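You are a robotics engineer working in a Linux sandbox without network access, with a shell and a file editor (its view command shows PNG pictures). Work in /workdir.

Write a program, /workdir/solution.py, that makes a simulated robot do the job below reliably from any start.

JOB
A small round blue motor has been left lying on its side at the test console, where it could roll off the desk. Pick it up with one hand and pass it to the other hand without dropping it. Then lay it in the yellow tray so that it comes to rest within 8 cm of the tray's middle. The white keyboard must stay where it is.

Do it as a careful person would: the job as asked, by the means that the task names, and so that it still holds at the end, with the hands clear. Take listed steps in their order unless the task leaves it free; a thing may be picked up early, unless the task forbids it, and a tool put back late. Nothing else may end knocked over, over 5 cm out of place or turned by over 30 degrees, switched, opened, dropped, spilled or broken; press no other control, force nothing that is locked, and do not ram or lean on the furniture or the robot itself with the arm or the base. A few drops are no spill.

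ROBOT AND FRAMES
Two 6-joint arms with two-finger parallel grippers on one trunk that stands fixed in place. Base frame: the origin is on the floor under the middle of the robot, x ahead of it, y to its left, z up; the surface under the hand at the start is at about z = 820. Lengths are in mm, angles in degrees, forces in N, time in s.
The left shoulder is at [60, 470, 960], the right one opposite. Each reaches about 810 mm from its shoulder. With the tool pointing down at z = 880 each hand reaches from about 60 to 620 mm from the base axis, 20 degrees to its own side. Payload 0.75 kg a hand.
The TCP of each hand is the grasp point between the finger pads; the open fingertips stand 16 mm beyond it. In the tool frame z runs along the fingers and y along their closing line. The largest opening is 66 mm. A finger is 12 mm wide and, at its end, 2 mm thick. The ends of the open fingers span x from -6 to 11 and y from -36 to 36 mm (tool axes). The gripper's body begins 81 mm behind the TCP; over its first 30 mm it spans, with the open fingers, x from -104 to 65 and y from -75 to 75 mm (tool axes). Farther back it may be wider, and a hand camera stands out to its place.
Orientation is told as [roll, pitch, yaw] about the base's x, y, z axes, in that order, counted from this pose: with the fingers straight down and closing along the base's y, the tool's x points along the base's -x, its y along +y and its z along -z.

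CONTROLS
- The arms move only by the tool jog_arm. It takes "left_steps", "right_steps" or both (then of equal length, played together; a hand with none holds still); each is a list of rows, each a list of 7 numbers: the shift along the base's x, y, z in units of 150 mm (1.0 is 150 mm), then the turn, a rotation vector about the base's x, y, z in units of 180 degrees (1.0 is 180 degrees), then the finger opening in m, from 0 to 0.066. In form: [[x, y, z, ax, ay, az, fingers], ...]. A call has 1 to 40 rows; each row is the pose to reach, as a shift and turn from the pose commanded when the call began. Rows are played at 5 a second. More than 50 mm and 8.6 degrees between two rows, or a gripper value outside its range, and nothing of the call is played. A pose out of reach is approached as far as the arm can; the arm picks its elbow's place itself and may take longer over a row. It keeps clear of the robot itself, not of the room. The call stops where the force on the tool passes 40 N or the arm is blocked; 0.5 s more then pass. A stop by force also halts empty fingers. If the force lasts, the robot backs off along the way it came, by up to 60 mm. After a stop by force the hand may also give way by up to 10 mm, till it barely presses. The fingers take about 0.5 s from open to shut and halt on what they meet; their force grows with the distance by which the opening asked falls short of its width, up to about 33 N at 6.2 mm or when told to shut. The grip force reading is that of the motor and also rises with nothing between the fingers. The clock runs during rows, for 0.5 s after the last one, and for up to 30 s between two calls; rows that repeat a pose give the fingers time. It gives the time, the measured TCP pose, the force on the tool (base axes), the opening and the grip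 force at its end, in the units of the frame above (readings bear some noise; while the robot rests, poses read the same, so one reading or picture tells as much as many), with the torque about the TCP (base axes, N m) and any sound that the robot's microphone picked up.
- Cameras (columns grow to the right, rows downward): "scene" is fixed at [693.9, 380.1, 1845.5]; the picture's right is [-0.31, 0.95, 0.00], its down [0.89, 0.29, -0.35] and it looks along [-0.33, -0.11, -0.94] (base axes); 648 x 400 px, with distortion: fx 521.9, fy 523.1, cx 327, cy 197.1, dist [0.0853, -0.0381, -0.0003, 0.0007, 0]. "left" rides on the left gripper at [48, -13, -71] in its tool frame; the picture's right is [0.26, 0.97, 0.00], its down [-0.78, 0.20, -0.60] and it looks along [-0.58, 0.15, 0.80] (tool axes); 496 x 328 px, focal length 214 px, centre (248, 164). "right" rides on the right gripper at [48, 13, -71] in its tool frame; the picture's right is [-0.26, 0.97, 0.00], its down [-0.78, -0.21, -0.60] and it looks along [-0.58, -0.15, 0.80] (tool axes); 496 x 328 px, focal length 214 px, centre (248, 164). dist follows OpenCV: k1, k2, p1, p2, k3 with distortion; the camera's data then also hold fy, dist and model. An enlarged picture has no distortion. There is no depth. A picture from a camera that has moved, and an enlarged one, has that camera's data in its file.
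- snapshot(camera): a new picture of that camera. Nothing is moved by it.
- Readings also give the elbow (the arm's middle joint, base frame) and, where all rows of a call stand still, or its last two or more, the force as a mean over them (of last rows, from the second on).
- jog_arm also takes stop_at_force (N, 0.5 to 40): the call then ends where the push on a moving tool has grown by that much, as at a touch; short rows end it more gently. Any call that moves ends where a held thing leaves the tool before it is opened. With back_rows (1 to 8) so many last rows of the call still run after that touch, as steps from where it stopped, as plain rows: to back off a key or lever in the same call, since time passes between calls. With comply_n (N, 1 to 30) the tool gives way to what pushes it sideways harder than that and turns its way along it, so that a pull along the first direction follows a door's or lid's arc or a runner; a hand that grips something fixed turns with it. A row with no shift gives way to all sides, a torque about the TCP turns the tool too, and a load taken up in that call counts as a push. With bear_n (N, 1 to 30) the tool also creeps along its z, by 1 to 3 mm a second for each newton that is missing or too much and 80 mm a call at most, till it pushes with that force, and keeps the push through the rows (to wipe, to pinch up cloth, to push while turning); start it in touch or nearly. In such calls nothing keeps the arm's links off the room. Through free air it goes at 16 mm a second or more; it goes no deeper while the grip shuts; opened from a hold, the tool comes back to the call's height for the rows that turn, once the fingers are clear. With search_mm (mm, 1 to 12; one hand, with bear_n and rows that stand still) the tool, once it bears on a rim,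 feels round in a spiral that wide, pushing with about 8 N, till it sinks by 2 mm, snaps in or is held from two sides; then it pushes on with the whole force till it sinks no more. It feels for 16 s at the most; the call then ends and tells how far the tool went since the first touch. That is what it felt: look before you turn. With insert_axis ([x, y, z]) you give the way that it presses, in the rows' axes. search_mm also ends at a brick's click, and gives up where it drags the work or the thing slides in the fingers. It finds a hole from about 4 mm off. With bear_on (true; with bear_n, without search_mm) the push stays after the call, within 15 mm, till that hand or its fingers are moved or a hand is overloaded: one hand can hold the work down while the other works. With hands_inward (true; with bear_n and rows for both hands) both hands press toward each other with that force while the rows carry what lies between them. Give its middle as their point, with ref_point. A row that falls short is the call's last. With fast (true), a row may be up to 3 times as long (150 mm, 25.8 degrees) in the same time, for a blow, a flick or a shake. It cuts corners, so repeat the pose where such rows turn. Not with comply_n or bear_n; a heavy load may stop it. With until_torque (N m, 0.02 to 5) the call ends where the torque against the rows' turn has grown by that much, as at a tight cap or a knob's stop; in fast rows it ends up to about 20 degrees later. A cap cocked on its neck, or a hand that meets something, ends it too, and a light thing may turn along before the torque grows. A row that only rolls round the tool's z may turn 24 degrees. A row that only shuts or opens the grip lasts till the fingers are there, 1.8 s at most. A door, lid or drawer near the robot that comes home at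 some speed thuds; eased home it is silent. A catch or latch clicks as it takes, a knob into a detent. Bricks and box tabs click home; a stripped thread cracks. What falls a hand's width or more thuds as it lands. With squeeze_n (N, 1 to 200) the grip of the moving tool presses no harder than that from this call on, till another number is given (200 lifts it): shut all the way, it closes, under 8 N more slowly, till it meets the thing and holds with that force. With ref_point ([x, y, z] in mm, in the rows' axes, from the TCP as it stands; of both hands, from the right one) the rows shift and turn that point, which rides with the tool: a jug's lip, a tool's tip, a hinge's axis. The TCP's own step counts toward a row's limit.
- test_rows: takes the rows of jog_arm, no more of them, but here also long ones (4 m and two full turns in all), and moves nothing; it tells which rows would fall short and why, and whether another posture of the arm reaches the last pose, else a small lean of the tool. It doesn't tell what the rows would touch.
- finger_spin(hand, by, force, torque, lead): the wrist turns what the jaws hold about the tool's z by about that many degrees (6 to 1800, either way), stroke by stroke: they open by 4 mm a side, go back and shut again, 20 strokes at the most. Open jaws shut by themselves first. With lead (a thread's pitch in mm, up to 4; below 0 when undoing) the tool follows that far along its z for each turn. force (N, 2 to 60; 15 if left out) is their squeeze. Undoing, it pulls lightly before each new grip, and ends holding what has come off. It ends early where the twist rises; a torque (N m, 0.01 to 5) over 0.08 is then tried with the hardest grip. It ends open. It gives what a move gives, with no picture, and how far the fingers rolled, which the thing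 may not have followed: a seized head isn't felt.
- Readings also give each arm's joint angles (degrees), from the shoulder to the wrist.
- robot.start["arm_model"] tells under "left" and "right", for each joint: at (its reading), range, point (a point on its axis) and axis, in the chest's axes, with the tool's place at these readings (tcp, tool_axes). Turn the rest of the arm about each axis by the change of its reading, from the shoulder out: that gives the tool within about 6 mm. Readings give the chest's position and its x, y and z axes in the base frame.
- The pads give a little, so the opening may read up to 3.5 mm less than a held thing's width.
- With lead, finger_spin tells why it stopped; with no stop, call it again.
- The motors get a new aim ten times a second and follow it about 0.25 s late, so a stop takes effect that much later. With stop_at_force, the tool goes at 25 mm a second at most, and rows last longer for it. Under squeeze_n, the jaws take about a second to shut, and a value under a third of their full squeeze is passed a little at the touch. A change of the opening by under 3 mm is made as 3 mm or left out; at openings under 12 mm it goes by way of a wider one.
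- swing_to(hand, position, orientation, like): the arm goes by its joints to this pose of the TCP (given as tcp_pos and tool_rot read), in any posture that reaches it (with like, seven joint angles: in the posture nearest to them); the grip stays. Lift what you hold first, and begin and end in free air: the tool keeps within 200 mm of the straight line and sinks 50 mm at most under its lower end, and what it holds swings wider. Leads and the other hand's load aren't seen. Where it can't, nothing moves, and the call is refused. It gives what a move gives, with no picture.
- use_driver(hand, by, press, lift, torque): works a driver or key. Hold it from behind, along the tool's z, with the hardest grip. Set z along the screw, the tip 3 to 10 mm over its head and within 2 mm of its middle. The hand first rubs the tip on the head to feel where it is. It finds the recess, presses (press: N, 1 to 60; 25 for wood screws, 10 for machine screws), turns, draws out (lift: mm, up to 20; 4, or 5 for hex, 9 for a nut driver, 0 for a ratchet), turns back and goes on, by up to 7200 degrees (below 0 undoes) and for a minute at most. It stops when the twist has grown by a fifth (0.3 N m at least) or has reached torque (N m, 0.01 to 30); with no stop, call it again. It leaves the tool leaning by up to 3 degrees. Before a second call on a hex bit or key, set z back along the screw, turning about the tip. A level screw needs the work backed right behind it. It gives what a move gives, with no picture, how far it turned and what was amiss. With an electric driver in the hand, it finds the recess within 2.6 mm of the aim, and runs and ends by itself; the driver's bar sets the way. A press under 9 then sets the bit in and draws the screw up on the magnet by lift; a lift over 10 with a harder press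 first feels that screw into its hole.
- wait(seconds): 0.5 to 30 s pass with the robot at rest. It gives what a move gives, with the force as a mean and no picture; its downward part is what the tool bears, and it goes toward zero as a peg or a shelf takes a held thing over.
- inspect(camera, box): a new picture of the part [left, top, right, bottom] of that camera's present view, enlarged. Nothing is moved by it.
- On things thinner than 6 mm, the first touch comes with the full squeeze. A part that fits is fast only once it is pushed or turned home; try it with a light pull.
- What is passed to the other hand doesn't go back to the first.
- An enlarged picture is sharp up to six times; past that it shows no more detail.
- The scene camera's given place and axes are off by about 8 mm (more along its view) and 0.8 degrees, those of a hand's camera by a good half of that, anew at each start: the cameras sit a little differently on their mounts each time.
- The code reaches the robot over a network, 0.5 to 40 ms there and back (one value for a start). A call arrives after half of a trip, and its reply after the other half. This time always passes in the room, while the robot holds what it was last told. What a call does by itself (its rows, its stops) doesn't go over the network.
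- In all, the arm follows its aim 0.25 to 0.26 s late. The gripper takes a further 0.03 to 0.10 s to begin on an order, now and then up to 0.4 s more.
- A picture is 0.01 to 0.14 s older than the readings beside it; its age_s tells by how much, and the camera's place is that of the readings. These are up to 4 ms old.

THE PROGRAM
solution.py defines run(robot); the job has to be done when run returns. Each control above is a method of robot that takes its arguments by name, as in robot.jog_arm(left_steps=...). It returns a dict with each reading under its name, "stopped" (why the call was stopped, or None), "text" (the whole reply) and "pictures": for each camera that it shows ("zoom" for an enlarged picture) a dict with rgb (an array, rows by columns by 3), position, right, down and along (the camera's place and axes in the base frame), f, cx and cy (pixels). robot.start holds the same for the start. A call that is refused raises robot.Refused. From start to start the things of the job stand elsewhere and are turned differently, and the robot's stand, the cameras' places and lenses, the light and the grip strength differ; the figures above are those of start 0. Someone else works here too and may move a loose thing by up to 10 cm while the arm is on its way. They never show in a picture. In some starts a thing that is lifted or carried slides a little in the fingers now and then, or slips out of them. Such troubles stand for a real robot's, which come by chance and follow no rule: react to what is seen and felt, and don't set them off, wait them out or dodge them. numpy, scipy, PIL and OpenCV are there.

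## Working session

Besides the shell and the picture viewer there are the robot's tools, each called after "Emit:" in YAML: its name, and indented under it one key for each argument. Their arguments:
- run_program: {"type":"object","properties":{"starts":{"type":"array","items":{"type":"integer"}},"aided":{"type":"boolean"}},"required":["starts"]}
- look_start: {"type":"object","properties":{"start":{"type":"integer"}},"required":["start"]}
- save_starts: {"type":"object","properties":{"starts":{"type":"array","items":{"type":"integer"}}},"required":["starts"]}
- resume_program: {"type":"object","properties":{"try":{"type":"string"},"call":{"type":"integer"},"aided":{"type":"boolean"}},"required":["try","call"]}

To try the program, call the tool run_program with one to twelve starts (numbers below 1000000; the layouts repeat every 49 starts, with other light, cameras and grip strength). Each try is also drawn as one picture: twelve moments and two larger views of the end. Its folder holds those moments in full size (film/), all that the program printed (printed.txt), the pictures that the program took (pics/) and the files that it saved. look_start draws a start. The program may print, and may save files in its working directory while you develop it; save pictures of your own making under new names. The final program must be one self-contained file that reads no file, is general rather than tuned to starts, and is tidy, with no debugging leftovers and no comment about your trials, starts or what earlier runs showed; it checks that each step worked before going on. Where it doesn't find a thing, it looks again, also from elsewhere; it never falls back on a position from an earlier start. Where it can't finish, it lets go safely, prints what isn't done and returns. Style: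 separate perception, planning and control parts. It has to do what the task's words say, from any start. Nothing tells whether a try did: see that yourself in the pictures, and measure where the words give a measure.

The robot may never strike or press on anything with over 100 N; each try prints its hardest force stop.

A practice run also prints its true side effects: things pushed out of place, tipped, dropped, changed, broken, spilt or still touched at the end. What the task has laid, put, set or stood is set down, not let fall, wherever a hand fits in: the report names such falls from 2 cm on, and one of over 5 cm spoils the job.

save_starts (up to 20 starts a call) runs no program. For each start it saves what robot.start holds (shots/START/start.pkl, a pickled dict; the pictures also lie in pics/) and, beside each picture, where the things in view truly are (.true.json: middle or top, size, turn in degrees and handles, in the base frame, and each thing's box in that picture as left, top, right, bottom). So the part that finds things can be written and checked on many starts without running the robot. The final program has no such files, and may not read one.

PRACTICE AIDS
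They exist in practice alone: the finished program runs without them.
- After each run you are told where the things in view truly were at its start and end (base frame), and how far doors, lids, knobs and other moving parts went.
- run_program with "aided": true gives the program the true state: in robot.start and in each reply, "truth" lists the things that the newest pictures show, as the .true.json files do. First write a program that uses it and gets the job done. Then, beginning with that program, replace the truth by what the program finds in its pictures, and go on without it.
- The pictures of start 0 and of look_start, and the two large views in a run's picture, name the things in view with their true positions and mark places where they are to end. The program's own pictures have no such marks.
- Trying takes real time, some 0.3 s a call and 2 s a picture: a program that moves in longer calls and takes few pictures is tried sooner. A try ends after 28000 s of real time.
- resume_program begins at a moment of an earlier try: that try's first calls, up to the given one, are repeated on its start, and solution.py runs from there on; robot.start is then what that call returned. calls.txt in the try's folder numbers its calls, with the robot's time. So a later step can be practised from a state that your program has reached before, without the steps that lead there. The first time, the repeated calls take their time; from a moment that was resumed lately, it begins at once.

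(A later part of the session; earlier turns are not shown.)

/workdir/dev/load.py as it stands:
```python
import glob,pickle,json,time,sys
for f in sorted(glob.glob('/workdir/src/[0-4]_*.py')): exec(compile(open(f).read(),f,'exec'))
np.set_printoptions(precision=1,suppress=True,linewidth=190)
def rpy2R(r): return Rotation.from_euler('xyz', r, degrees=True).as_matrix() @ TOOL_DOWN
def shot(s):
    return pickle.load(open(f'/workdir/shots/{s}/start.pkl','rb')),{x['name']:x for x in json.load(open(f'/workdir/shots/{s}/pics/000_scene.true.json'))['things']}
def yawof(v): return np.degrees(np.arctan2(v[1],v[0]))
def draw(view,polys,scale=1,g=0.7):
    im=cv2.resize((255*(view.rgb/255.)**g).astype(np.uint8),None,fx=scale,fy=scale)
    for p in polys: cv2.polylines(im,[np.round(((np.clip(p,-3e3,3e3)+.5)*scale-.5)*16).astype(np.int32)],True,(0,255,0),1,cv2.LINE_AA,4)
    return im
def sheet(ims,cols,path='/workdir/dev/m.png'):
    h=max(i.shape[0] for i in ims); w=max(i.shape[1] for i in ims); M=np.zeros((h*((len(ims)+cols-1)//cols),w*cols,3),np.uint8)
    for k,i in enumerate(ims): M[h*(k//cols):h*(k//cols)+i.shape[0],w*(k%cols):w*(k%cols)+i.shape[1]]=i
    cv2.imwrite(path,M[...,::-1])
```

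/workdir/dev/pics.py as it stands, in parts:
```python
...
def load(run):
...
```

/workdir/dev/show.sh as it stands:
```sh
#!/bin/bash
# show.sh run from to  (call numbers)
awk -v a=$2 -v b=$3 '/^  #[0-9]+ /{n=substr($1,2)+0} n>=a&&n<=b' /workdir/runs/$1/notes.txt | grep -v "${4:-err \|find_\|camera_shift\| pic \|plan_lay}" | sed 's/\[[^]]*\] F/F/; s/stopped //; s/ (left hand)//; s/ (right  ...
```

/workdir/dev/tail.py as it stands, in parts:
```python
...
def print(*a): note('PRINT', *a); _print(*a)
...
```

```bash
cd /workdir && time python3 dev/t_plan.py 2>&1 | cut -c1-170
```

```text
0 x614 e1 a24 t2 d-0 w66 q45 g3.9 | pass [471. -26. 925.] -145 q66/84 s90 a30 sp16 g15 35 44 | lay [ 0. -0.] y-180 p-0 q72 w45 wf22 r23 f2.2 c0 | 0.1 0.2 0.2
1 x605 e1 a20 t-0 d0 w65 q57 g4.3 | pass [517.  40. 925.] -147 q66/65 s90 a38 sp14 g15 37 43 | lay [-22.   5.] y-168 p2 q44 w30 wf19 r12 f5.7 c4 | 0.2 0.4 0.1
2 x549 e1 a20 t-0 d0 w65 q75 g4.3 | pass [524.  11. 925.] -140 q66/66 s90 a38 sp14 g15 35 42 | lay [-6. -4.] y-97 p2 q49 w18 wf18 r12 f5.0 c4 | 0.2 0.4 0.1
3 x610 e1 a20 t-0 d0 w65 q54 g4.4 | pass [546.  45. 926.] -140 q66/65 s90 a52 sp13 g16 34 36 | lay [-11.  -4.] y-140 p6 q34 w28 wf13 r4 f10.6 c29 | 0.2 0.5 0.1
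4 x649 e1 a27 t10 d-3 w63 q41 g2.6 | pass [508. -34. 927.] -135 q66/67 s90 a30 sp17 g16 33 45 | lay [ 3. -5.] y9 p-0 q49 w37 wf22 r20 f2.0 c0 | 0.2 0.1 0.1
5 x601 e1 a20 t-0 d0 w65 q54 g4.4 | pass [525.   1. 927.] -138 q66/66 s90 a38 sp14 g15 34 48 | lay [-11.   8.] y-171 p1 q47 w35 wf21 r12 f4.2 c2 | 0.2 0.2 0.1
6 x600 e1 a20 t-0 d0 w65 q54 g4.3 | pass [520. -10. 927.] -137 q66/69 s90 a38 sp14 g15 34 48 | lay [-3.  5.] y-175 p1 q49 w41 wf21 r13 f4.2 c0 | 0.2 0.2 0.1
7 x669 e1 a25 t11 d-4 w63 q40 g2.4 | pass [550.  43. 927.] -141 q66/66 s90 a52 sp15 g16 34 34 | lay [23. -5.] y26 p8 q40 w26 wf15 r9 f14.4 c20 | 0.1 0.5 0.1
8 x639 e1 a24 t5 d-1 w65 q43 g3.5 | pass [537.  27. 927.] -138 q66/65 s90 a46 sp13 g16 34 39 | lay [-20.  11.] y-165 p4 q39 w27 wf18 r7 f8.7 c13 | 0.1 0.5 0.1
9 x605 e1 a23 t1 d0 w66 q47 g4.2 | pass [500. -22. 927.] -139 q66/70 s90 a30 sp16 g15 34 49 | lay [-0. -0.] y-0 p0 q53 w45 wf22 r23 f2.2 c0 | 0.2 0.2 0.2
10 x638 e1 a23 t3 d-1 w66 q45 g3.8 | pass [527.  59. 925.] -146 q66/65 s90 a46 sp13 g16 37 36 | lay [-7.  0.] y-137 p5 q41 w22 wf17 r10 f8.1 c9 | 0.1 0.5 0.1
11 x607 e1 a20 t-0 d0 w65 q56 g4.3 | pass [485.  51. 925.] -150 q73/66 s90 a30 sp16 g16 40 38 | lay [-1. -4.] y-91 p-0 q48 w18 wf19 r17 f2.2 c2 | 0.2 0.2 0.1
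12 x543 e1 a20 t0 d0 w65 q77 g4.3 | pass [521.  21. 925.] -142 q66/66 s90 a38 sp14 g15 35 44 | lay [11. -9.] y10 p1 q46 w33 wf21 r12 f4.0 c2 | 0.2 0.3 0.1
13 x653 e1 a25 t8 d-3 w64 q41 g2.9 | pass [532.  52. 925.] -145 q66/65 s90 a46 sp14 g16 35 35 | lay [12.  7.] y58 p5 q36 w20 wf15 r8 f8.3 c18 | 0.1 0.5 0.1
14 x619 e1 a24 t2 d-0 w66 q45 g3.9 | pass [497.  10. 925.] -145 q66/70 s90 a30 sp16 g15 35 42 | lay [-3.  4.] y-174 p-0 q49 w41 wf22 r21 f2.0 c0 | 0.1 0.1 0.1
15 x619 e1 a26 t4 d-1 w65 q43 g3.6 | pass [502. -19. 925.] -139 q66/69 s90 a30 sp16 g15 35 40 | lay [3. 7.] y-13 p-0 q49 w33 wf21 r21 f2.1 c0 | 0.2 0.1 0.1
16 x655 e1 a25 t9 d-3 w64 q41 g2.8 | pass [503.  27. 925.] -148 q66/67 s90 a30 sp17 g16 36 35 | lay [-1. -4.] y-94 p-0 q48 w18 wf18 r17 f2.0 c2 | 0.2 0.2 0.1
17 x663 e1 a25 t11 d-4 w63 q40 g2.5 | pass [538.  30. 926.] -140 q66/66 s90 a46 sp14 g16 34 37 | lay [-7.  1.] y-139 p5 q42 w22 wf17 r11 f8.7 c9 | 0.2 0.5 0.1
18 x650 e1 a27 t11 d-3 w63 q41 g2.6 | pass [462. -43. 925.] -146 q66/91 s90 a30 sp17 g16 38 46 | lay [0. 0.] y0 p0 q75 w45 wf22 r23 f2.2 c0 | 0.2 0.1 0.2
19 x659 e1 a27 t13 d-4 w62 q40 g2.2 | pass [528. -14. 928.] -136 q66/66 s90 a38 sp16 g15 33 38 | lay [-3. -5.] y-108 p3 q48 w18 wf18 r13 f4.9 c4 | 0.1 0.4 0.1
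20 x569 e1 a20 t-0 d0 w65 q65 g4.3 | pass [491. -15. 925.] -144 q66/75 s90 a30 sp16 g16 35 45 | lay [-0.  0.] y-0 p0 q55 w45 wf22 r23 f2.2 c0 | 0.2 0.1 0.1
21 x600 e1 a22 t0 d0 w66 q48 g4.4 | pass [493.  -5. 925.] -144 q66/73 s90 a30 sp16 g16 35 43 | lay [ 2. -6.] y11 p-0 q49 w35 wf21 r21 f2.1 c0 | 0.2 0.1 0.1
22 x599 e1 a22 t0 d0 w66 q48 g4.4 | pass [526. -15. 928.] -134 q66/66 s90 a38 sp14 g15 33 52 | lay [ 0. -1.] y1 p0 q50 w45 wf21 r14 f4.9 c0 | 0.1 0.2 0.1
23 x550 e1 a20 t-0 d0 w65 q74 g4.3 | pass [506.  32. 925.] -148 q66/72 s90 a38 sp14 g15 38 38 | lay [-2.  8.] y-149 p2 q49 w20 wf20 r14 f3.3 c2 | 0.2 0.2 0.1
24 x583 e1 a20 t-0 d0 w65 q55 g4.3 | pass [464. -55. 926.] -142 q66/89 s90 a30 sp16 g16 34 45 | lay [ 0. -0.] y-0 p-0 q69 w45 wf22 r23 f2.2 c0 | 0.2 0.2 0.1
25 x642 e1 a23 t4 d-1 w65 q44 g3.6 | pass [545.  48. 927.] -140 q66/65 s90 a52 sp14 g16 33 36 | lay [-20.   6.] y136 p6 q32 w29 wf9 r4 f12.1 c38 | 0.1 0.6 0.1
26 x538 e1 a20 t0 d0 w65 q78 g4.3 | pass [445.  -8. 925.] -150 q73/90 s90 a30 sp16 g16 49 47 | lay [-0.  0.] y-0 p0 q71 w45 wf22 r23 f2.2 c0 | 0.2 0.1 0.2
27 x664 e1 a27 t14 d-5 w61 q39 g2.0 | pass [531. -11. 929.] -137 q66/66 s90 a38 sp16 g15 33 32 | lay [24. -3.] y4 p2 q45 w28 wf21 r11 f5.2 c4 | 0.2 0.5 0.1
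28 x539 e1 a20 t0 d0 w65 q78 g4.3 | pass [486. -16. 925.] -145 q66/78 s90 a30 sp16 g16 35 44 | lay [-0.  0.] y0 p0 q58 w45 wf22 r23 f2.2 c0 | 0.2 0.2 0.2
29 x538 e1 a20 t0 d0 w65 q82 g4.3 | pass [496.  20. 925.] -148 q66/70 s90 a30 sp16 g16 38 40 | lay [  6. -10.] y23 p-1 q48 w23 wf21 r18 f1.9 c1 | 0.2 0.2 0.1
30 x619 e1 a26 t4 d-1 w65 q44 g3.6 | pass [468. -44. 925.] -143 q66/87 s90 a30 sp16 g15 36 51 | lay [-0. -0.] y-180 p-0 q65 w45 wf22 r23 f2.2 c0 | 0.2 0.1 0.1
31 x619 e1 a22 t0 d1 w66 q47 g4.3 | pass [517.  31. 925.] -144 q66/66 s90 a38 sp14 g15 35 41 | lay [-3.  4.] y-137 p2 q48 w18 wf18 r15 f3.6 c3 | 0.1 0.4 0.1
32 x669 e1 a26 t14 d-5 w61 q40 g2.0 | pass [527.   5. 927.] -139 q66/66 s90 a38 sp16 g15 33 38 | lay [13. -8.] y25 p2 q42 w23 wf18 r12 f5.9 c5 | 0.1 0.3 0.1
33 x702 e1 a27 t25 d-8 w52 q37 g1.8 | pass [512.  -9. 927.] -144 q66/69 s90 a30 sp17 g15 34 33 | lay [-3.  6.] y-170 p-0 q49 w35 wf21 r20 f2.0 c0 | 0.2 0.1 0.1
34 x605 e1 a23 t1 d0 w66 q47 g4.2 | pass [495. -25. 927.] -139 q66/72 s90 a30 sp16 g15 34 52 | lay [-0.  0.] y180 p0 q60 w45 wf22 r23 f2.2 c0 | 0.2 0.1 0.1
35 x715 e1 a25 t25 d-8 w52 q36 g1.8 | pass [537.  16. 927.] -145 q66/67 s90 a38 sp17 g15 35 34 | lay [ 4. -5.] y-73 p3 q46 w18 wf18 r12 f4.7 c4 | 0.2 0.5 0.1
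36 x650 e1 a23 t6 d-2 w65 q43 g3.3 | pass [517.  42. 925.] -147 q66/66 s90 a38 sp15 g15 36 37 | lay [ 4. -6.] y37 p2 q47 w18 wf18 r15 f3.7 c3 | 0.1 0.3 0.1
37 x600 e1 a20 t-0 d0 w65 q59 g4.3 | pass [495.  74. 925.] -151 q73/66 s90 a38 sp14 g15 42 36 | lay [8. 1.] y52 p2 q44 w19 wf18 r13 f2.8 c5 | 0.2 0.4 0.1
38 x597 e1 a21 t0 d0 w65 q48 g4.3 | pass [509. -34. 927.] -135 q66/66 s90 a30 sp16 g16 33 43 | lay [ 6. -8.] y18 p-1 q48 w28 wf21 r18 f2.1 c1 | 0.2 0.2 0.1
real	0m25.195s
user	0m25.180s
sys	0m0.106s
```

```bash
cd /workdir && W=150 dev/show.sh 017_start7 101 200 | head -70; echo; W=150 dev/show.sh 017_start3 30 200 | head -60
```

```text
  #101 t125.4 l n22 [330.6,399.5,1063.3] F[7.8,-2.5,5.8] w54.5 sh-15.3 el105.7 
  held M([-6.8,0.1,9.3] yaw0.8 tilt-43.1) drift [1.9,-12.3,0.]
 travel right P([549.7,-12.6,915.3] z[4.4,4.8,-7.6]) DB([595.7,44.3,820.] yaw13.0 up[0.,0.]) 6
  #103 t130.0 r n19 [548.8,-9.8,915.2] F[10.7,11.4,0.6] w43.5 sh43.4 el60.4 
  held M([-6.6,1.3,9.] yaw0.2 tilt-41.7) drift [1.9,-12.3,0.]
  lined DB([601.7,32.2,820.] yaw13.3 up[0.,0.]) drift [7.1,-11.6,0.]
 set_down right P([589.5,25.7,852.] z[4.8,4.4,-7.5])
 hop right [43.2,64.2,24.5,-0.6,50.8,-6.]
  #107 t133.1 r n0 [588.1,24.2,1209.5] F[0.,-0.3,-11.3] w43.5 sh44.7 el21.8 
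  #108 t133.8 r n0 [587.7,24.2,1210.8] F[0.4,0.2,-11.7] w43.5 sh44.7 el21.6 
  #109 t135.0 r n0 [588.7,26.8,895.9] F[3.8,2.8,1.2] w43.5 sh63.5 el25.3 
  #110 t138.5 r n15 [590.6,28.2,856.9] F[-13.1,-12.,-0.5] w43.5 sh62.5 el35.9 
  #111 t139.2 r n1 [590.4,28.1,856.4] F[13.1,11.9,-3.5] w43.5 sh62.5 el36.0 
 release right
  #112 t140.5 r n1 [589.1,27.5,855.3] F[-24.4,-22.3,-1.2] w43.5 sh62.6 el35.8 
  #113 t141.8 r n1 [588.6,27.2,855.4] F[-20.4,-17.2,0.] w47.5 sh62.6 el35.6 
  #114 t142.8 r n1 [588.6,27.6,855.8] F[0.3,2.5,1.5] w54.5 sh62.5 el35.7 
CLEAR_HANDS
  #115 t143.5 l n1 [330.4,399.5,1062.6] F[1.1,-0.6,0.4] w65.9 sh-15.4 el105.9 
 travel left P([330.,400.,1060.] z[0.,0.,-10.]) DB([594.6,43.8,820.] yaw13.3 up[0.,0.]) 25
  #116 t144.6 r n18 [588.4,27.,859.8] F[-12.9,-13.1,0.3] w54.5 sh61.8 el36.5 in row 4:  at 40 N 
  #117 t145.3 r n0 [588.7,27.2,860.3] F[21.1,17.3,-1.9] w54.5 sh61.8 el36.6 
  #118 t146.7 r n17 [586.9,25.4,868.6] F[-22.7,-21.6,-0.5] w54.5 sh60.1 el38.4 in row 5:  at 40 N 
 hop right [43.3,50.2,53.5,-0.1,33.7,-5.7]
  #119 t147.8 r n0 [592.9,31.6,898.8] F[7.6,8.9,-0.5] w54.5 sh58.9 el36.5:  at 40 N 
 hop right [43.3,50.2,53.5,-0.1,33.7,-5.7]
  #120 t149.0 r n0 [598.8,37.1,940.2] F[9.5,10.2,2.8] w54.5 sh57.6 el33.1:  at 40 N 
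 hop right [43.3,50.2,53.5,-0.1,33.7,-5.7]
  #121 t150.1 r n0 [602.6,40.6,992.3] F[2.3,2.1,0.] w54.5 sh55.4 el30.3:  at 40 N 
 hop right [43.3,50.2,53.5,-0.1,33.7,-5.7]
  #122 t151.0 r n0 [599.5,36.2,1092.8] F[1.2,0.2,-4.6] w54.5 sh49.7 el27.0 
  #123 t151.8 r n0 [599.4,37.3,1108.7] F[-10.9,-11.9,-8.4] w54.5 sh50.1 el24.3 
  #124 t153.0 r n0 [567.8,9.8,911.2] F[0.4,2.,5.] w54.5 sh48.5 el53.3 
PRINT Trouble: the right hand did not get to its place.
CLEAR_HANDS
 travel left P([330.,400.,1060.] z[0.,0.,-10.]) DB([594.6,43.8,820.] yaw13.3 up[0.,0.]) 25
  #125 t156.2 r n13 [545.6,-12.,946.3] F[-2.7,-2.8,-2.3] w54.5 sh38.7 el64.9 
  #126 t157.5 r n1 [545.7,-12.1,946.4] F[0.6,-0.7,-0.3] w65.9 sh38.7 el64.9 
  #127 t159.8 r n9 [544.4,-12.9,1039.6] F[7.4,5.8,2.2] w65.9 sh36.1 el51.2 
 travel right P([330.,-400.,1060.] z[0.,0.,-10.]) DB([594.6,43.8,820.] yaw13.3 up[0.,0.]) 25
  #128 t166.0 r n28 [328.8,-400.,1062.4] F[0.5,-0.3,2.] w65.9 sh-15.8 el106.3 
SURVEY
SURVEY
PRINT The motor lies 9 mm from the tray's middle.
PRINT Trouble: the motor does not rest near the tray's middle.

  #30 t53.5 r n1 [535.2,41.1,929.2] F[-2.2,-0.7,0.6] w44.0 sh49.0 el55.6 
  #31 t54.8 r n1 [535.3,41.,929.2] F[-0.3,1.8,0.5] w44.0 sh49.0 el55.6 
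 release left
  #32 t56.0 l n1 [564.1,53.5,924.9] F[-8.6,4.5,-5.6] w40.7 sh42.7 el65.5 
  #33 t58.1 l n1 [563.8,53.8,924.5] F[-4.4,3.,-1.6] w44.8 sh42.7 el65.5 
  #34 t59.5 l n1 [563.9,53.9,924.5] F[-2.9,2.,-0.3] w53.6 sh42.7 el65.4 
  #35 t62.2 l n11 [545.6,121.9,982.7] F[6.7,-1.2,0.8] w53.6 sh29.3 el78.0 
LAY_DOWN right
 travel left P([330.,400.,1060.] z[0.,0.,-10.]) DB([630.1,18.3,820.] yaw11.8 up[0.,0.]) 25
  #36 t67.3 l n23 [329.1,398.4,1062.2] F[0.9,0.9,3.] w53.6 sh-15.7 el106.3 
  held M([-4.8,-0.,9.3] yaw3.6 tilt-46.1) drift [-25.4,28.4,0.]
 travel right P([556.5,-3.6,915.6] z[5.1,4.9,-7.1]) DB([630.1,18.3,820.] yaw11.8 up[0.,0.]) 6
  #38 t71.8 r n17 [556.,-5.7,905.4] F[3.4,2.5,-0.8] w43.3 sh44.6 el61.1 
  #39 t73.5 r n6 [555.9,-4.8,912.] F[0.7,0.3,-0.8] w43.3 sh44.2 el60.9 
  held M([-5.7,1.1,8.3] yaw2.7 tilt-43.0) drift [-25.4,28.4,0.]
  lined DB([601.9,42.4,820.] yaw11.8 up[0.,0.]) drift [-28.2,23.7,0.]
 travel right P([548.4,-13.3,915.7] z[4.5,4.7,-7.6]) DB([630.2,18.7,820.] yaw11.8 up[0.,0.]) 6
  #43 t75.9 r n5 [546.5,-11.5,917.] F[-5.9,-4.6,-1.8] w43.3 sh42.8 el60.8 
  held M([-5.1,1.1,7.7] yaw2.5 tilt-43.2) drift [-28.2,23.7,0.]
  lined DB([602.4,41.6,820.] yaw11.8 up[0.,0.]) drift [-27.8,23.,0.]
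 set_down right P([588.4,32.7,852.] z[4.9,4.7,-7.4])
 hop right [43.5,64.7,23.9,0.3,49.6,-6.5]
  #47 t78.3 r n0 [579.3,18.4,1237.6] F[-8.7,-7.8,-11.5] w43.3 sh42.8 el20.8 
  #48 t79.0 r n0 [578.4,17.7,1240.7] F[-8.,-8.9,-11.6] w43.3 sh42.8 el20.3 
  #49 t80.2 r n0 [587.5,32.5,890.2] F[0.9,-0.1,0.2] w43.3 sh65.1 el23.3 
  #50 t83.6 r n14 [589.2,34.6,850.3] F[9.7,8.3,-0.3] w43.3 sh64.5 el33.3 
  #51 t84.3 r n1 [589.,34.4,850.4] F[16.5,16.6,-3.4] w43.3 sh64.5 el33.2 
 release right
  #52 t85.5 r n1 [588.9,34.5,850.5] F[8.,6.8,-6.6] w43.3 sh64.4 el33.2 
  #53 t86.8 r n1 [588.8,34.3,850.8] F[9.2,8.7,-4.] w47.4 sh64.4 el33.2 
  #54 t87.5 r n1 [588.8,34.5,851.1] F[10.,10.8,-3.9] w54.4 sh64.4 el33.2 
CLEAR_HANDS
  #55 t88.4 l n1 [328.9,398.1,1060.6] F[-2.,1.7,-2.9] w65.5 sh-15.6 el106.5 
 travel left P([330.,400.,1060.] z[0.,0.,-10.]) DB([630.2,18.6,820.] yaw11.8 up[0.,0.]) 25
  #56 t92.8 r n19 [567.2,14.7,889.7] F[4.5,3.2,-1.9] w54.4 sh51.0 el52.4 
  #57 t94.1 r n1 [567.2,14.4,889.] F[11.7,10.7,1.7] w65.9 sh51.0 el52.6 
  #58 t97.3 r n13 [560.1,7.2,1044.2] F[8.3,6.9,2.7] w65.9 sh46.2 el31.8 
 travel right P([330.,-400.,1060.] z[0.,0.,-10.]) DB([630.2,18.6,820.] yaw11.8 up[0.,0.]) 25
  #59 t103.6 r n29 [329.4,-399.3,1063.9] F[3.2,0.2,5.7] w65.9 sh-15.8 el106.0 
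SURVEY
SURVEY
PRINT The motor lies 13 mm from the tray's middle.
```

```bash
cd /workdir && W=140 dev/show.sh 017_start25 0 200 | grep -v "hop\|held\|plan_" | awk '{print}' | head -120
```

```text
CLEAR_HANDS
SURVEY
PICK_UP M([634.8,297.3,863.] yaw-90.2 tilt-0.0)
 travel left P([629.4,329.9,962.6] z[0.4,-3.8,-9.2]) DB([599.3,58.1,820.] yaw80.5 up[0.,0.]) 12
  #2 t3.1 l n0 [302.8,740.,1029.5] F[3.,4.9,2.8] w65.9 sh2.3 el93.0 
  #3 t10.2 l n33 [629.7,330.4,965.1] F[9.7,-1.1,2.3] w65.9 sh50.4 el31.0 
CLOSE_IN left G(e1 a23 s2 d-0.3 w66 sp18.0) M([639.7,296.5,857.7] yaw-87.2 tilt0.1) 45.00
  #5 t14.4 l n15 [634.8,337.3,898.] F[-6.2,0.,-2.1] w65.9 sh50.1 el44.7 
  #7 t15.6 l n1 [635.,337.3,897.9] F[17.9,-1.8,2.3] w65.9 sh50.0 el44.7 
CLOSE_IN left G(e1 a23 s2 d-0.3 w66 sp18.0) M([640.6,292.1,857.8] yaw-88.0 tilt0.0) 0
  #8 t18.5 l n12 [639.7,314.3,857.6] F[-23.3,3.,-3.2] w65.9 sh54.3 el44.3 
 grasp left M([641.1,290.2,858.7] yaw-87.9 tilt-0.7)
  #10 t19.6 l n1 [640.1,314.3,857.5] F[18.6,-1.9,2.4] w48.8 sh54.3 el44.4 
  #11 t20.3 l n1 [639.9,314.4,857.5] F[-23.6,3.1,-0.1] w42.9 sh54.3 el44.3 
  #12 t21.0 l n1 [639.9,314.5,857.4] F[19.4,-1.2,4.1] w42.5 sh54.3 el44.4 
  #13 t22.1 l n0 [644.9,314.5,863.6] F[-22.5,2.8,-5.7] w42.5 sh54.3 el43.1:  at 40 N 
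  #14 t23.2 l n0 [649.7,314.7,870.3] F[-4.9,1.5,-4.] w42.5 sh54.2 el42.1:  at 40 N 
  #15 t24.3 l n0 [654.2,315.1,879.7] F[-25.8,3.9,-7.5] w42.5 sh54.1 el40.5:  at 40 N 
  #16 t25.4 l n0 [657.8,315.2,885.8] F[-23.7,3.5,-6.9] w42.5 sh54.1 el39.5:  at 40 N 
  #17 t26.5 l n0 [661.,315.4,893.1] F[-25.1,2.3,-7.] w42.5 sh54.0 el38.3:  at 40 N 
  #18 t27.6 l n0 [666.3,315.3,902.7] F[-25.3,3.6,-7.5] w42.5 sh54.1 el36.4:  at 40 N 
  #19 t28.6 l n0 [669.4,315.8,908.6] F[-20.9,2.8,-9.1] w42.5 sh54.2 el35.3:  at 40 N 
  #20 t29.7 l n0 [672.4,316.9,912.9] F[-13.3,1.5,-8.4] w42.5 sh54.0 el34.8:  at 40 N 
PRINT Trouble: the left hand did not get to its place.
PASS_OVER left right
 travel left P([565.5,55.4,921.3] z[1.6,-8.4,-5.3]) DB([599.3,58.1,820.] yaw80.5 up[0.,0.]) 10
  #22 t31.3 l n0 [672.1,316.5,913.8] F[-29.1,3.9,-9.1] w42.5 sh54.1 el34.5 
  #23 t33.1 l n21 [659.8,268.5,905.2] F[-32.9,6.3,-6.2] w42.5 sh53.3 el39.1 in row 7:  at 40 N 
  #24 t33.9 l n0 [660.7,270.6,905.5] F[-27.2,4.7,-7.8] w42.5 sh53.5 el38.6 
  #25 t38.0 l n18 [565.1,55.6,910.3] F[18.,-8.1,-6.4] w42.5 sh45.7 el65.5 
  #26 t39.7 l n6 [565.6,55.8,922.5] F[7.7,-3.7,-4.4] w42.5 sh44.7 el65.6 
 travel right P([504.9,-47.6,975.4] z[3.4,8.1,-4.8]) DB([599.3,58.1,820.] yaw80.5 up[0.,0.]) 12
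  #28 t40.5 r n0 [279.5,-77.5,1076.5] F[4.3,6.8,3.8] w65.9 sh19.7 el59.9 
  #29 t46.9 r n29 [505.2,-48.4,974.8] F[4.,3.,-2.] w65.9 sh26.7 el89.2 
CLOSE_IN right G(e-1 a52 s90 d-2.0 w66 sp15) M([555.1,38.5,936.7] yaw-138.6 tilt1.7) 55.00
  #31 t51.0 r n15 [528.4,-14.6,967.6] F[-2.3,-1.6,-2.] w65.9 sh34.6 el75.6 
CLOSE_IN right G(e-1 a52 s90 d-2.0 w66 sp15) M([554.9,41.7,935.9] yaw-138.2 tilt1.4) 0
  #34 t55.5 r n16 [548.6,32.7,943.4] F[-2.8,-0.5,-1.1] w65.9 sh45.7 el60.5 
  #35 t57.0 r n5 [547.8,32.4,935.9] F[-5.8,-3.5,-3.2] w65.9 sh46.3 el60.6 
  #36 t58.5 r n5 [549.,32.6,937.1] F[16.5,12.4,-0.6] w65.9 sh46.3 el60.6 
 grasp right M([555.2,42.6,933.7] yaw-139.1 tilt1.0)
  #38 t59.6 r n1 [548.7,32.9,937.4] F[9.2,8.3,-1.1] w48.8 sh46.3 el60.7 
  #39 t60.8 r n1 [548.6,32.4,937.3] F[11.2,9.1,1.] w44.0 sh46.2 el60.7 
  #40 t61.5 r n1 [548.5,32.3,937.3] F[10.5,7.7,0.2] w43.7 sh46.2 el60.7 
 release left
  #41 t62.7 l n1 [565.2,56.1,922.9] F[7.,-6.,-3.6] w42.9 sh44.5 el65.8 
  #42 t64.8 l n1 [565.1,56.2,922.8] F[1.,-0.9,-0.2] w47.0 sh44.5 el65.8 
  #43 t65.5 l n1 [565.1,56.2,922.7] F[1.6,-1.4,-0.3] w54.0 sh44.5 el65.8 
  #44 t68.2 l n11 [550.8,131.,973.8] F[5.8,-2.1,-0.9] w54.0 sh31.9 el78.5 
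LAY_DOWN right
 travel left P([330.,400.,1060.] z[0.,0.,-10.]) DB([599.3,58.1,820.] yaw80.5 up[0.,0.]) 25
  #45 t73.4 l n23 [328.6,399.8,1063.7] F[-2.1,2.5,0.6] w54.0 sh-15.8 el106.1 
 travel right P([562.8,-11.8,919.] z[5.3,4.6,-7.1]) DB([599.3,58.1,820.] yaw80.5 up[0.,0.]) 6
  #47 t77.4 r n14 [559.6,-13.8,888.] F[-4.2,-4.7,0.] w43.7 sh46.0 el61.0 in row 14:  at 40 N 
  #48 t78.1 r n0 [559.3,-14.5,887.6] F[-3.4,-3.5,-0.3] w43.7 sh46.0 el61.0 
  #49 t79.8 r n6 [561.4,-13.,892.7] F[24.,21.9,-3.9] w43.7 sh45.9 el60.6 
  #50 t81.1 r n8 [560.9,-13.5,892.2] F[-2.2,-3.,-0.8] w43.7 sh45.9 el60.7 in row 4:  at 40 N 
  #51 t81.8 r n0 [559.6,-14.4,890.9] F[1.9,2.4,-1.5] w43.7 sh45.8 el60.7 
  #52 t83.1 r n9 [559.4,-14.5,890.6] F[-6.6,-7.1,0.2] w43.7 sh45.8 el61.0 in row 4:  at 40 N 
  #53 t83.9 r n0 [558.2,-15.2,889.4] F[5.2,7.2,0.2] w43.7 sh45.7 el61.0 
  #54 t86.2 r n9 [562.6,-12.,916.7] F[6.8,6.3,-0.5] w43.7 sh45.6 el55.7 
  lined DB([609.1,50.1,820.] yaw80.6 up[0.,0.]) drift [9.,-8.8,0.]
 set_down right P([597.7,32.9,856.6] z[5.4,4.6,-7.1])
  #58 t88.9 r n0 [588.9,13.1,1215.8] F[-18.5,-15.4,-12.6] w43.7 sh44.1 el20.4 
  #59 t89.6 r n0 [588.2,12.4,1218.7] F[-17.8,-15.6,-13.6] w43.7 sh44.1 el19.8 
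  #60 t90.8 r n0 [597.5,32.7,907.4] F[4.,4.3,2.1] w43.7 sh63.5 el25.0 
  #61 t92.5 r n6 [598.1,32.9,898.6] F[24.5,25.,-3.2] w43.7 sh63.6 el26.5 
  #62 t93.9 r n15 [595.8,30.5,886.2] F[-6.7,-7.,0.] w43.7 sh63.7 el27.9 in row 3:  at 40 N 
  #63 t94.7 r n0 [594.5,29.5,882.9] F[0.2,-0.1,-7.2] w43.7 sh63.7 el28.3 
  #64 t96.6 r n16 [594.6,28.1,852.8] F[-25.4,-24.3,-2.9] w43.3 sh63.9 el34.0 in row 8:  at 40 N 
  #65 t97.4 r n0 [594.2,28.1,853.] F[-6.1,-4.9,-7.8] w43.3 sh63.9 el33.9 
  #66 t98.1 r n1 [593.9,27.5,852.9] F[-11.1,-8.9,-7.6] w43.3 sh63.9 el33.9 
 release right
  #67 t99.3 r n1 [594.4,27.7,852.9] F[27.1,26.4,-5.7] w43.7 sh63.9 el34.0 
  #68 t100.6 r n1 [594.7,28.4,855.] F[-6.,-4.8,-7.7] w47.7 sh63.8 el33.8 
  #69 t101.3 r n1 [595.1,28.3,855.6] F[19.6,19.5,-5.1] w53.6 sh63.8 el33.7 
CLEAR_HANDS
  #70 t102.4 l n1 [328.3,399.4,1063.8] F[5.,-2.1,5.] w65.9 sh-15.7 el106.0 
 travel left P([330.,400.,1060.] z[0.,0.,-10.]) DB([600.1,59.,820.] yaw80.6 up[0.,0.]) 25
  #71 t103.3 r n19 [595.8,27.9,865.2] F[-25.,-24.5,-0.1] w53.6 sh62.6 el34.6 in row 3:  at 40 N 
  #72 t104.1 r n0 [596.2,28.5,866.8] F[16.9,16.3,-3.7] w53.6 sh62.6 el34.4 
  #73 t105.2 r n18 [596.6,27.9,878.] F[-24.9,-24.,-0.4] w53.6 sh61.3 el35.1 in row 3:  at 40 N 
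  #74 t106.3 r n0 [601.4,31.9,903.1] F[-17.4,-15.7,-4.6] w53.6 sh60.5 el33.3:  at 40 N 
  #75 t107.4 r n0 [603.8,35.1,920.2] F[-14.2,-13.1,-4.5] w53.6 sh59.8 el32.3:  at 40 N 
  #76 t108.5 r n0 [606.7,37.8,938.2] F[-2.9,-3.3,-3.] w53.6 sh59.1 el31.5:  at 40 N 
  #77 t109.6 r n0 [609.6,40.6,958.3] F[-3.3,-2.8,-2.6] w53.6 sh58.5 el30.2:  at 40 N 
PRINT Trouble: the right hand did not get to its place.
CLEAR_HANDS
 travel left P([330.,400.,1060.] z[0.,0.,-10.]) DB([600.1,59.,820.] yaw80.6 up[0.,0.]) 25
  #78 t110.3 r n0 [609.5,40.7,958.4] F[11.3,12.1,-2.7] w53.6 sh58.5 el30.2 
  #79 t111.2 r n1 [609.4,40.7,958.7] F[9.5,10.7,-3.4] w65.5 sh58.4 el30.2 
  #80 t112.2 r n9 [607.4,38.7,978.7] F[-27.3,-27.6,-4.9] w65.5 sh56.5 el30.6 in row 3:  at 40 N 
  #81 t113.0 r n0 [607.1,38.4,975.4] F[-5.9,-3.8,-8.1] w65.5 sh56.6 el30.7 
  #82 t114.1 r n8 [603.3,34.9,1002.6] F[-26.8,-26.2,-5.8] w65.5 sh53.9 el31.2 in row 3:  at 40 N 
  #83 t114.8 r n0 [603.4,34.9,1003.7] F[4.3,4.8,-5.] w65.5 sh53.9 el30.9 
  #84 t116.8 r n7 [591.5,24.1,1051.1] F[-12.1,-12.4,-8.2] w65.5 sh53.2 el21.7 
 travel right P([330.,-400.,1060.] z[0.,0.,-10.]) DB([600.1,59.,820.] yaw80.6 up[0.,0.]) 25
  #85 t118.5 r n33 [587.,18.,1069.8] F[-26.3,-26.,-10.2] w65.5 sh48.4 el28.0 in row 6:  at 40 N 
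  #86 t119.3 r n0 [587.3,18.4,1068.8] F[27.2,24.9,8.2] w65.5 sh48.5 el27.9 
  #87 t120.1 r n31 [585.3,16.4,1080.2] F[-17.5,-17.7,-6.3] w65.5 sh47.3 el28.4 in row 2:  at 40 N 
  #88 t121.2 r n0 [581.8,12.8,1109.9] F[-22.,-21.3,-10.4] w65.5 sh44.7 el29.0:  at 40 N 
  #89 t122.4 r n0 [581.6,12.9,1107.2] F[-21.,-21.,-12.3] w65.5 sh44.9 el29.0:  at 40 N 
  #90 t123.2 r n0 [581.8,13.,1106.] F[8.6,7.7,-1.6] w65.5 sh44.9 el29.2 
  #91 t124.1 r n31 [579.3,10.3,1122.5] F[-25.7,-24.5,-13.4] w65.5 sh42.9 el30.5 in row 3:  at 40 N 
  #92 t125.3 r n0 [566.7,-1.5,1192.1] F[-6.9,-5.4,-9.2] w65.5 sh38.0 el29.5:  at 40 N 
  #93 t126.1 r n0 [565.9,-2.3,1195.4] F[-10.4,-8.3,-12.] w65.5 sh38.0 el28.8 
  #94 t127.1 r n30 [563.7,-4.3,1200.4] F[-15.9,-16.4,-11.8] w65.5 sh36.6 el30.7 in row 3:  at 40 N 
  #95 t128.2 r n0 [472.9,-89.6,1432.7] F[-3.3,0.,-12.3] w65.5 sh18.0 el27.1 
  #96 t128.9 r n0 [467.6,-95.1,1448.7] F[4.6,6.8,10.9] w65.5 sh17.9 el25.2 
  #97 t130.3 r n0 [547.6,-151.4,1161.4] F[14.3,10.1,8.3] w65.5 sh18.6 el56.3 
  #98 t135.2 r n22 [327.4,-400.5,1064.7] F[1.2,1.,1.4] w65.5 sh-16.6 el106.6 
SURVEY
SURVEY
PRINT The motor lies 20 mm from the tray's middle.
```

```bash
cd /workdir && cat dev/orig.py dev/load.py; cat > dev/moves.py <<'E'
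import sys,pickle,glob
import numpy as np
rows=[]
for d in sorted(sum((glob.glob('runs/'+p) for p in sys.argv[2:]),[])):
    try: L=pickle.load(open(d+'/log.pkl','rb'))
    except Exception as e: continue
    n=0; last=None
    for e in L:
        if e[0] in('note','result'): continue
        n+=1
        if e[0]=='jog_arm' and last is not None:
            h='left' if 'left_steps' in e[1] else 'right'
            a=np.array(last[h+'_joint angles'])[[1,3]]; b=np.array(e[2][h+'_joint angles'])[[1,3]]
            nr=len(e[1][h+'_steps']); ds,de=b-a; st=bool(e[2]['stopped']); ld=e[2][h+'_gripper_width']<47
            if nr>1 and eval(sys.argv[1]): print(d[5:],n,h[0],'L' if ld else ' ','n',nr,a,'->',b,'STOP' if st else '')
        if 'left_joint angles' in e[2]: last=e[2]
E
python3 dev/moves.py "ds>1.5 and de<-1 and (b[1]<48 or st)" "00[89]*" "01[0-7]*"
```

```text
import sys; A=sys.argv[1:]
exec(open('/workdir/dev/load.py').read())
def calls(run):
    L=pickle.load(open(f'/workdir/runs/{run}/log.pkl','rb')); return [None]+[e for e in L if e[0] not in('note','result')]
def tau(m,q,F):
    p=m.pose(q); res=[]
    for j in (1,2):
        d=np.zeros(6); d[j]=.01
        res.append(F@(m.wrist(m.pose(q+d))-m.wrist(p))/1000/np.radians(.01))
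    s=np.sin(np.radians(q[2]-11.2)/2); k=(s*s+.035)/(s*s); n=np.array([-.5,1])/np.hypot(.5,1); res=np.array(res)
    return res+(k-1)*n*(n@res)
if __name__=='__main__':
  run,h=A[:2]; lo,hi=map(int,A[2:4])
  C=calls(run); m=ArmModel([60,470 if h=='left' else -470,960])
  st=pickle.load(open(f"/workdir/shots/{run.split('start')[1]}/start.pkl",'rb'))
  P=lambda r: Pose(np.array(r[h+'_tcp_pos']),rpy2R(r[h+'_tool_rot']))
  q=m.joints(P(st)); cmd=m.pose(q-m.sag(q,False))
  for n,e in enumerate(C):
    if not e or e[0]!='jog_arm' or h+'_steps' not in e[1]: continue
    r=np.array(e[1][h+'_steps'][-1]); rep=e[2]
    cmd=Pose(cmd.pos+150*r[:3],turn(r[3:6],180)@cmd.rot)
    q=m.joints(P(rep)); load=rep[h+'_gripper_width']<47
    if rep['stopped']: cmd=P(rep)
    t=tau(m,q,np.array(rep[h+'_ft_force'])); o=q-m.joints(cmd)
    if lo<=n<=hi: print(n,'STOP' if rep['stopped'] else '    ','L' if load else ' ','q',q[1:3],'q-cmd',np.round(o[1:3],2),'sag',np.round(m.sag(q,load)[1:3],2),'tau',t,'resid',np.round((o-m.sag(q,False))[1:3]+t*[.3,.2],2),'dz',np.round(P(rep).pos[2]-cmd.pos[2],1))
import glob,pickle,json,time,sys
for f in sorted(glob.glob('/workdir/src/[0-4]_*.py')): exec(compile(open(f).read(),f,'exec'))
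np.set_printoptions(precision=1,suppress=True,linewidth=190)
def rpy2R(r): return Rotation.from_euler('xyz', r, degrees=True).as_matrix() @ TOOL_DOWN
def shot(s):
    return pickle.load(open(f'/workdir/shots/{s}/start.pkl','rb')),{x['name']:x for x in json.load(open(f'/workdir/shots/{s}/pics/000_scene.true.json'))['things']}
def yawof(v): return np.degrees(np.arctan2(v[1],v[0]))
def draw(view,polys,scale=1,g=0.7):
    im=cv2.resize((255*(view.rgb/255.)**g).astype(np.uint8),None,fx=scale,fy=scale)
    for p in polys: cv2.polylines(im,[np.round(((np.clip(p,-3e3,3e3)+.5)*scale-.5)*16).astype(np.int32)],True,(0,255,0),1,cv2.LINE_AA,4)
    return im
def sheet(ims,cols,path='/workdir/dev/m.png'):
    h=max(i.shape[0] for i in ims); w=max(i.shape[1] for i in ims); M=np.zeros((h*((len(ims)+cols-1)//cols),w*cols,3),np.uint8)
    for k,i in enumerate(ims): M[h*(k//cols):h*(k//cols)+i.shape[0],w*(k%cols):w*(k%cols)+i.shape[1]]=i
    cv2.imwrite(path,M[...,::-1])
009_start0 5 l   n 30 [ 2.7 95.4] -> [45.3 42.7] 
012_start1 35 r L n 17 [48.4 54.7] -> [51.2 44.3] 
012_start10 3 l   n 33 [ 2.5 94. ] -> [43.7 45.1] 
012_start10 52 r L n 9 [52.5 44.8] -> [56.8 43.3] 
012_start2 23 r   n 15 [44.3 50. ] -> [51.6 42.5] 
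012_start2 25 r   n 7 [51.6 42.5] -> [53.4 40.7] 
012_start33 8 l   n 19 [48.2 53.7] -> [57.4 42.9] 
012_start33 34 r L n 25 [41.6 72.8] -> [50.1 46.9] 
012_start4 34 r L n 21 [47.2 56.5] -> [50.2 43.5] 
012_start5 23 r   n 17 [46.5 48.6] -> [55.1 39.5] 
012_start5 28 r   n 11 [54.8 39.5] -> [57.9 34.3] 
014_start2 19 r   n 31 [30.8 77.4] -> [45.7 47.8] 
014_start2 22 r   n 13 [45.7 47.8] -> [52.8 40.8] 
014_start25 25 r   n 22 [40.6 65.8] -> [54.  45.8] 
014_start25 37 r L n 14 [54.4 45.7] -> [58.7 35.7] STOP
014_start3 22 r   n 23 [44.2 59.8] -> [58.1 37.8] 
014_start35 4 l   n 12 [42.8 52.3] -> [51.1 44.1] 
014_start35 7 l   n 15 [51.1 44.1] -> [60.7 33.9] 
014_start7 3 l   n 34 [ 2.4 88.8] -> [48.2 36.6] 
014_start7 8 l   n 11 [51.  42.2] -> [56.6 39.7] 
014_start7 48 r L n 18 [50.6 53.5] -> [58.4 32.8] STOP
017_start25 3 l   n 33 [ 2.3 93. ] -> [50.4 31. ] 
017_start3 3 l   n 27 [ 6.5 72.2] -> [50.2 31.7] 
017_start35 5 l   n 11 [42.8 51.5] -> [51.6 43.6] 
017_start35 8 l   n 13 [51.6 44.1] -> [60.2 33.4] 
017_start35 76 r   n 12 [48.4 53.2] -> [57.5 42.7] 
017_start7 5 l   n 34 [ 2.4 88.8] -> [48.2 36.2] 
```

```bash
cd /workdir && ls runs/017_start2 runs/017_start2/film; python3 - <<'E'
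import json,glob,collections
import numpy as np
D=collections.defaultdict(list)
for s in range(39):
    for t in json.load(open(f'shots/{s}/pics/000_scene.true.json'))['things']:
        D[t['name']].append(t)
for k,v in D.items():
    c=np.array([t.get('centre',t.get('top')) for t in v]); print(k,len(v),c.min(0),c.max(0),v[0].get('size'))
E
```

```text
runs/017_start2:
calls.txt
film
film.png
log.pkl
notes.txt
pics
printed.txt
solution.py

runs/017_start2/film:
00_0s.png
01_11s.png
02_18s.png
03_30s.png
04_42s.png
05_48s.png
06_62s.png
07_68s.png
08_75s.png
09_93s.png
10_93s.png
11_96s.png
small motor 39 [538. 165. 863.] [715. 284. 863.] [98.0, 43.0, 44.0]
hold tray 39 [445. -74. 840.] [639.  80. 840.] [220.0, 160.0, 40.0]
keyboard 39 [559. 311. 833.] [736. 430. 833.] [450.0, 136.0, 25.0]
mouse 36 [399. 601. 836.] [576. 720. 836.] [62.0, 108.0, 32.0]
crimping pliers 39 [ 422. -322.  828.] [ 599. -203.  828.] [235.0, 48.0, 17.0]
blue pliers handle 39 [ 400. -346.  828.] [ 577. -227.  828.] None
signal lead 8 [ 671. -321.  851.] [ 771. -221.  851.] None
enter key 2 [549. 323. 841.] [599. 373. 841.] None
```

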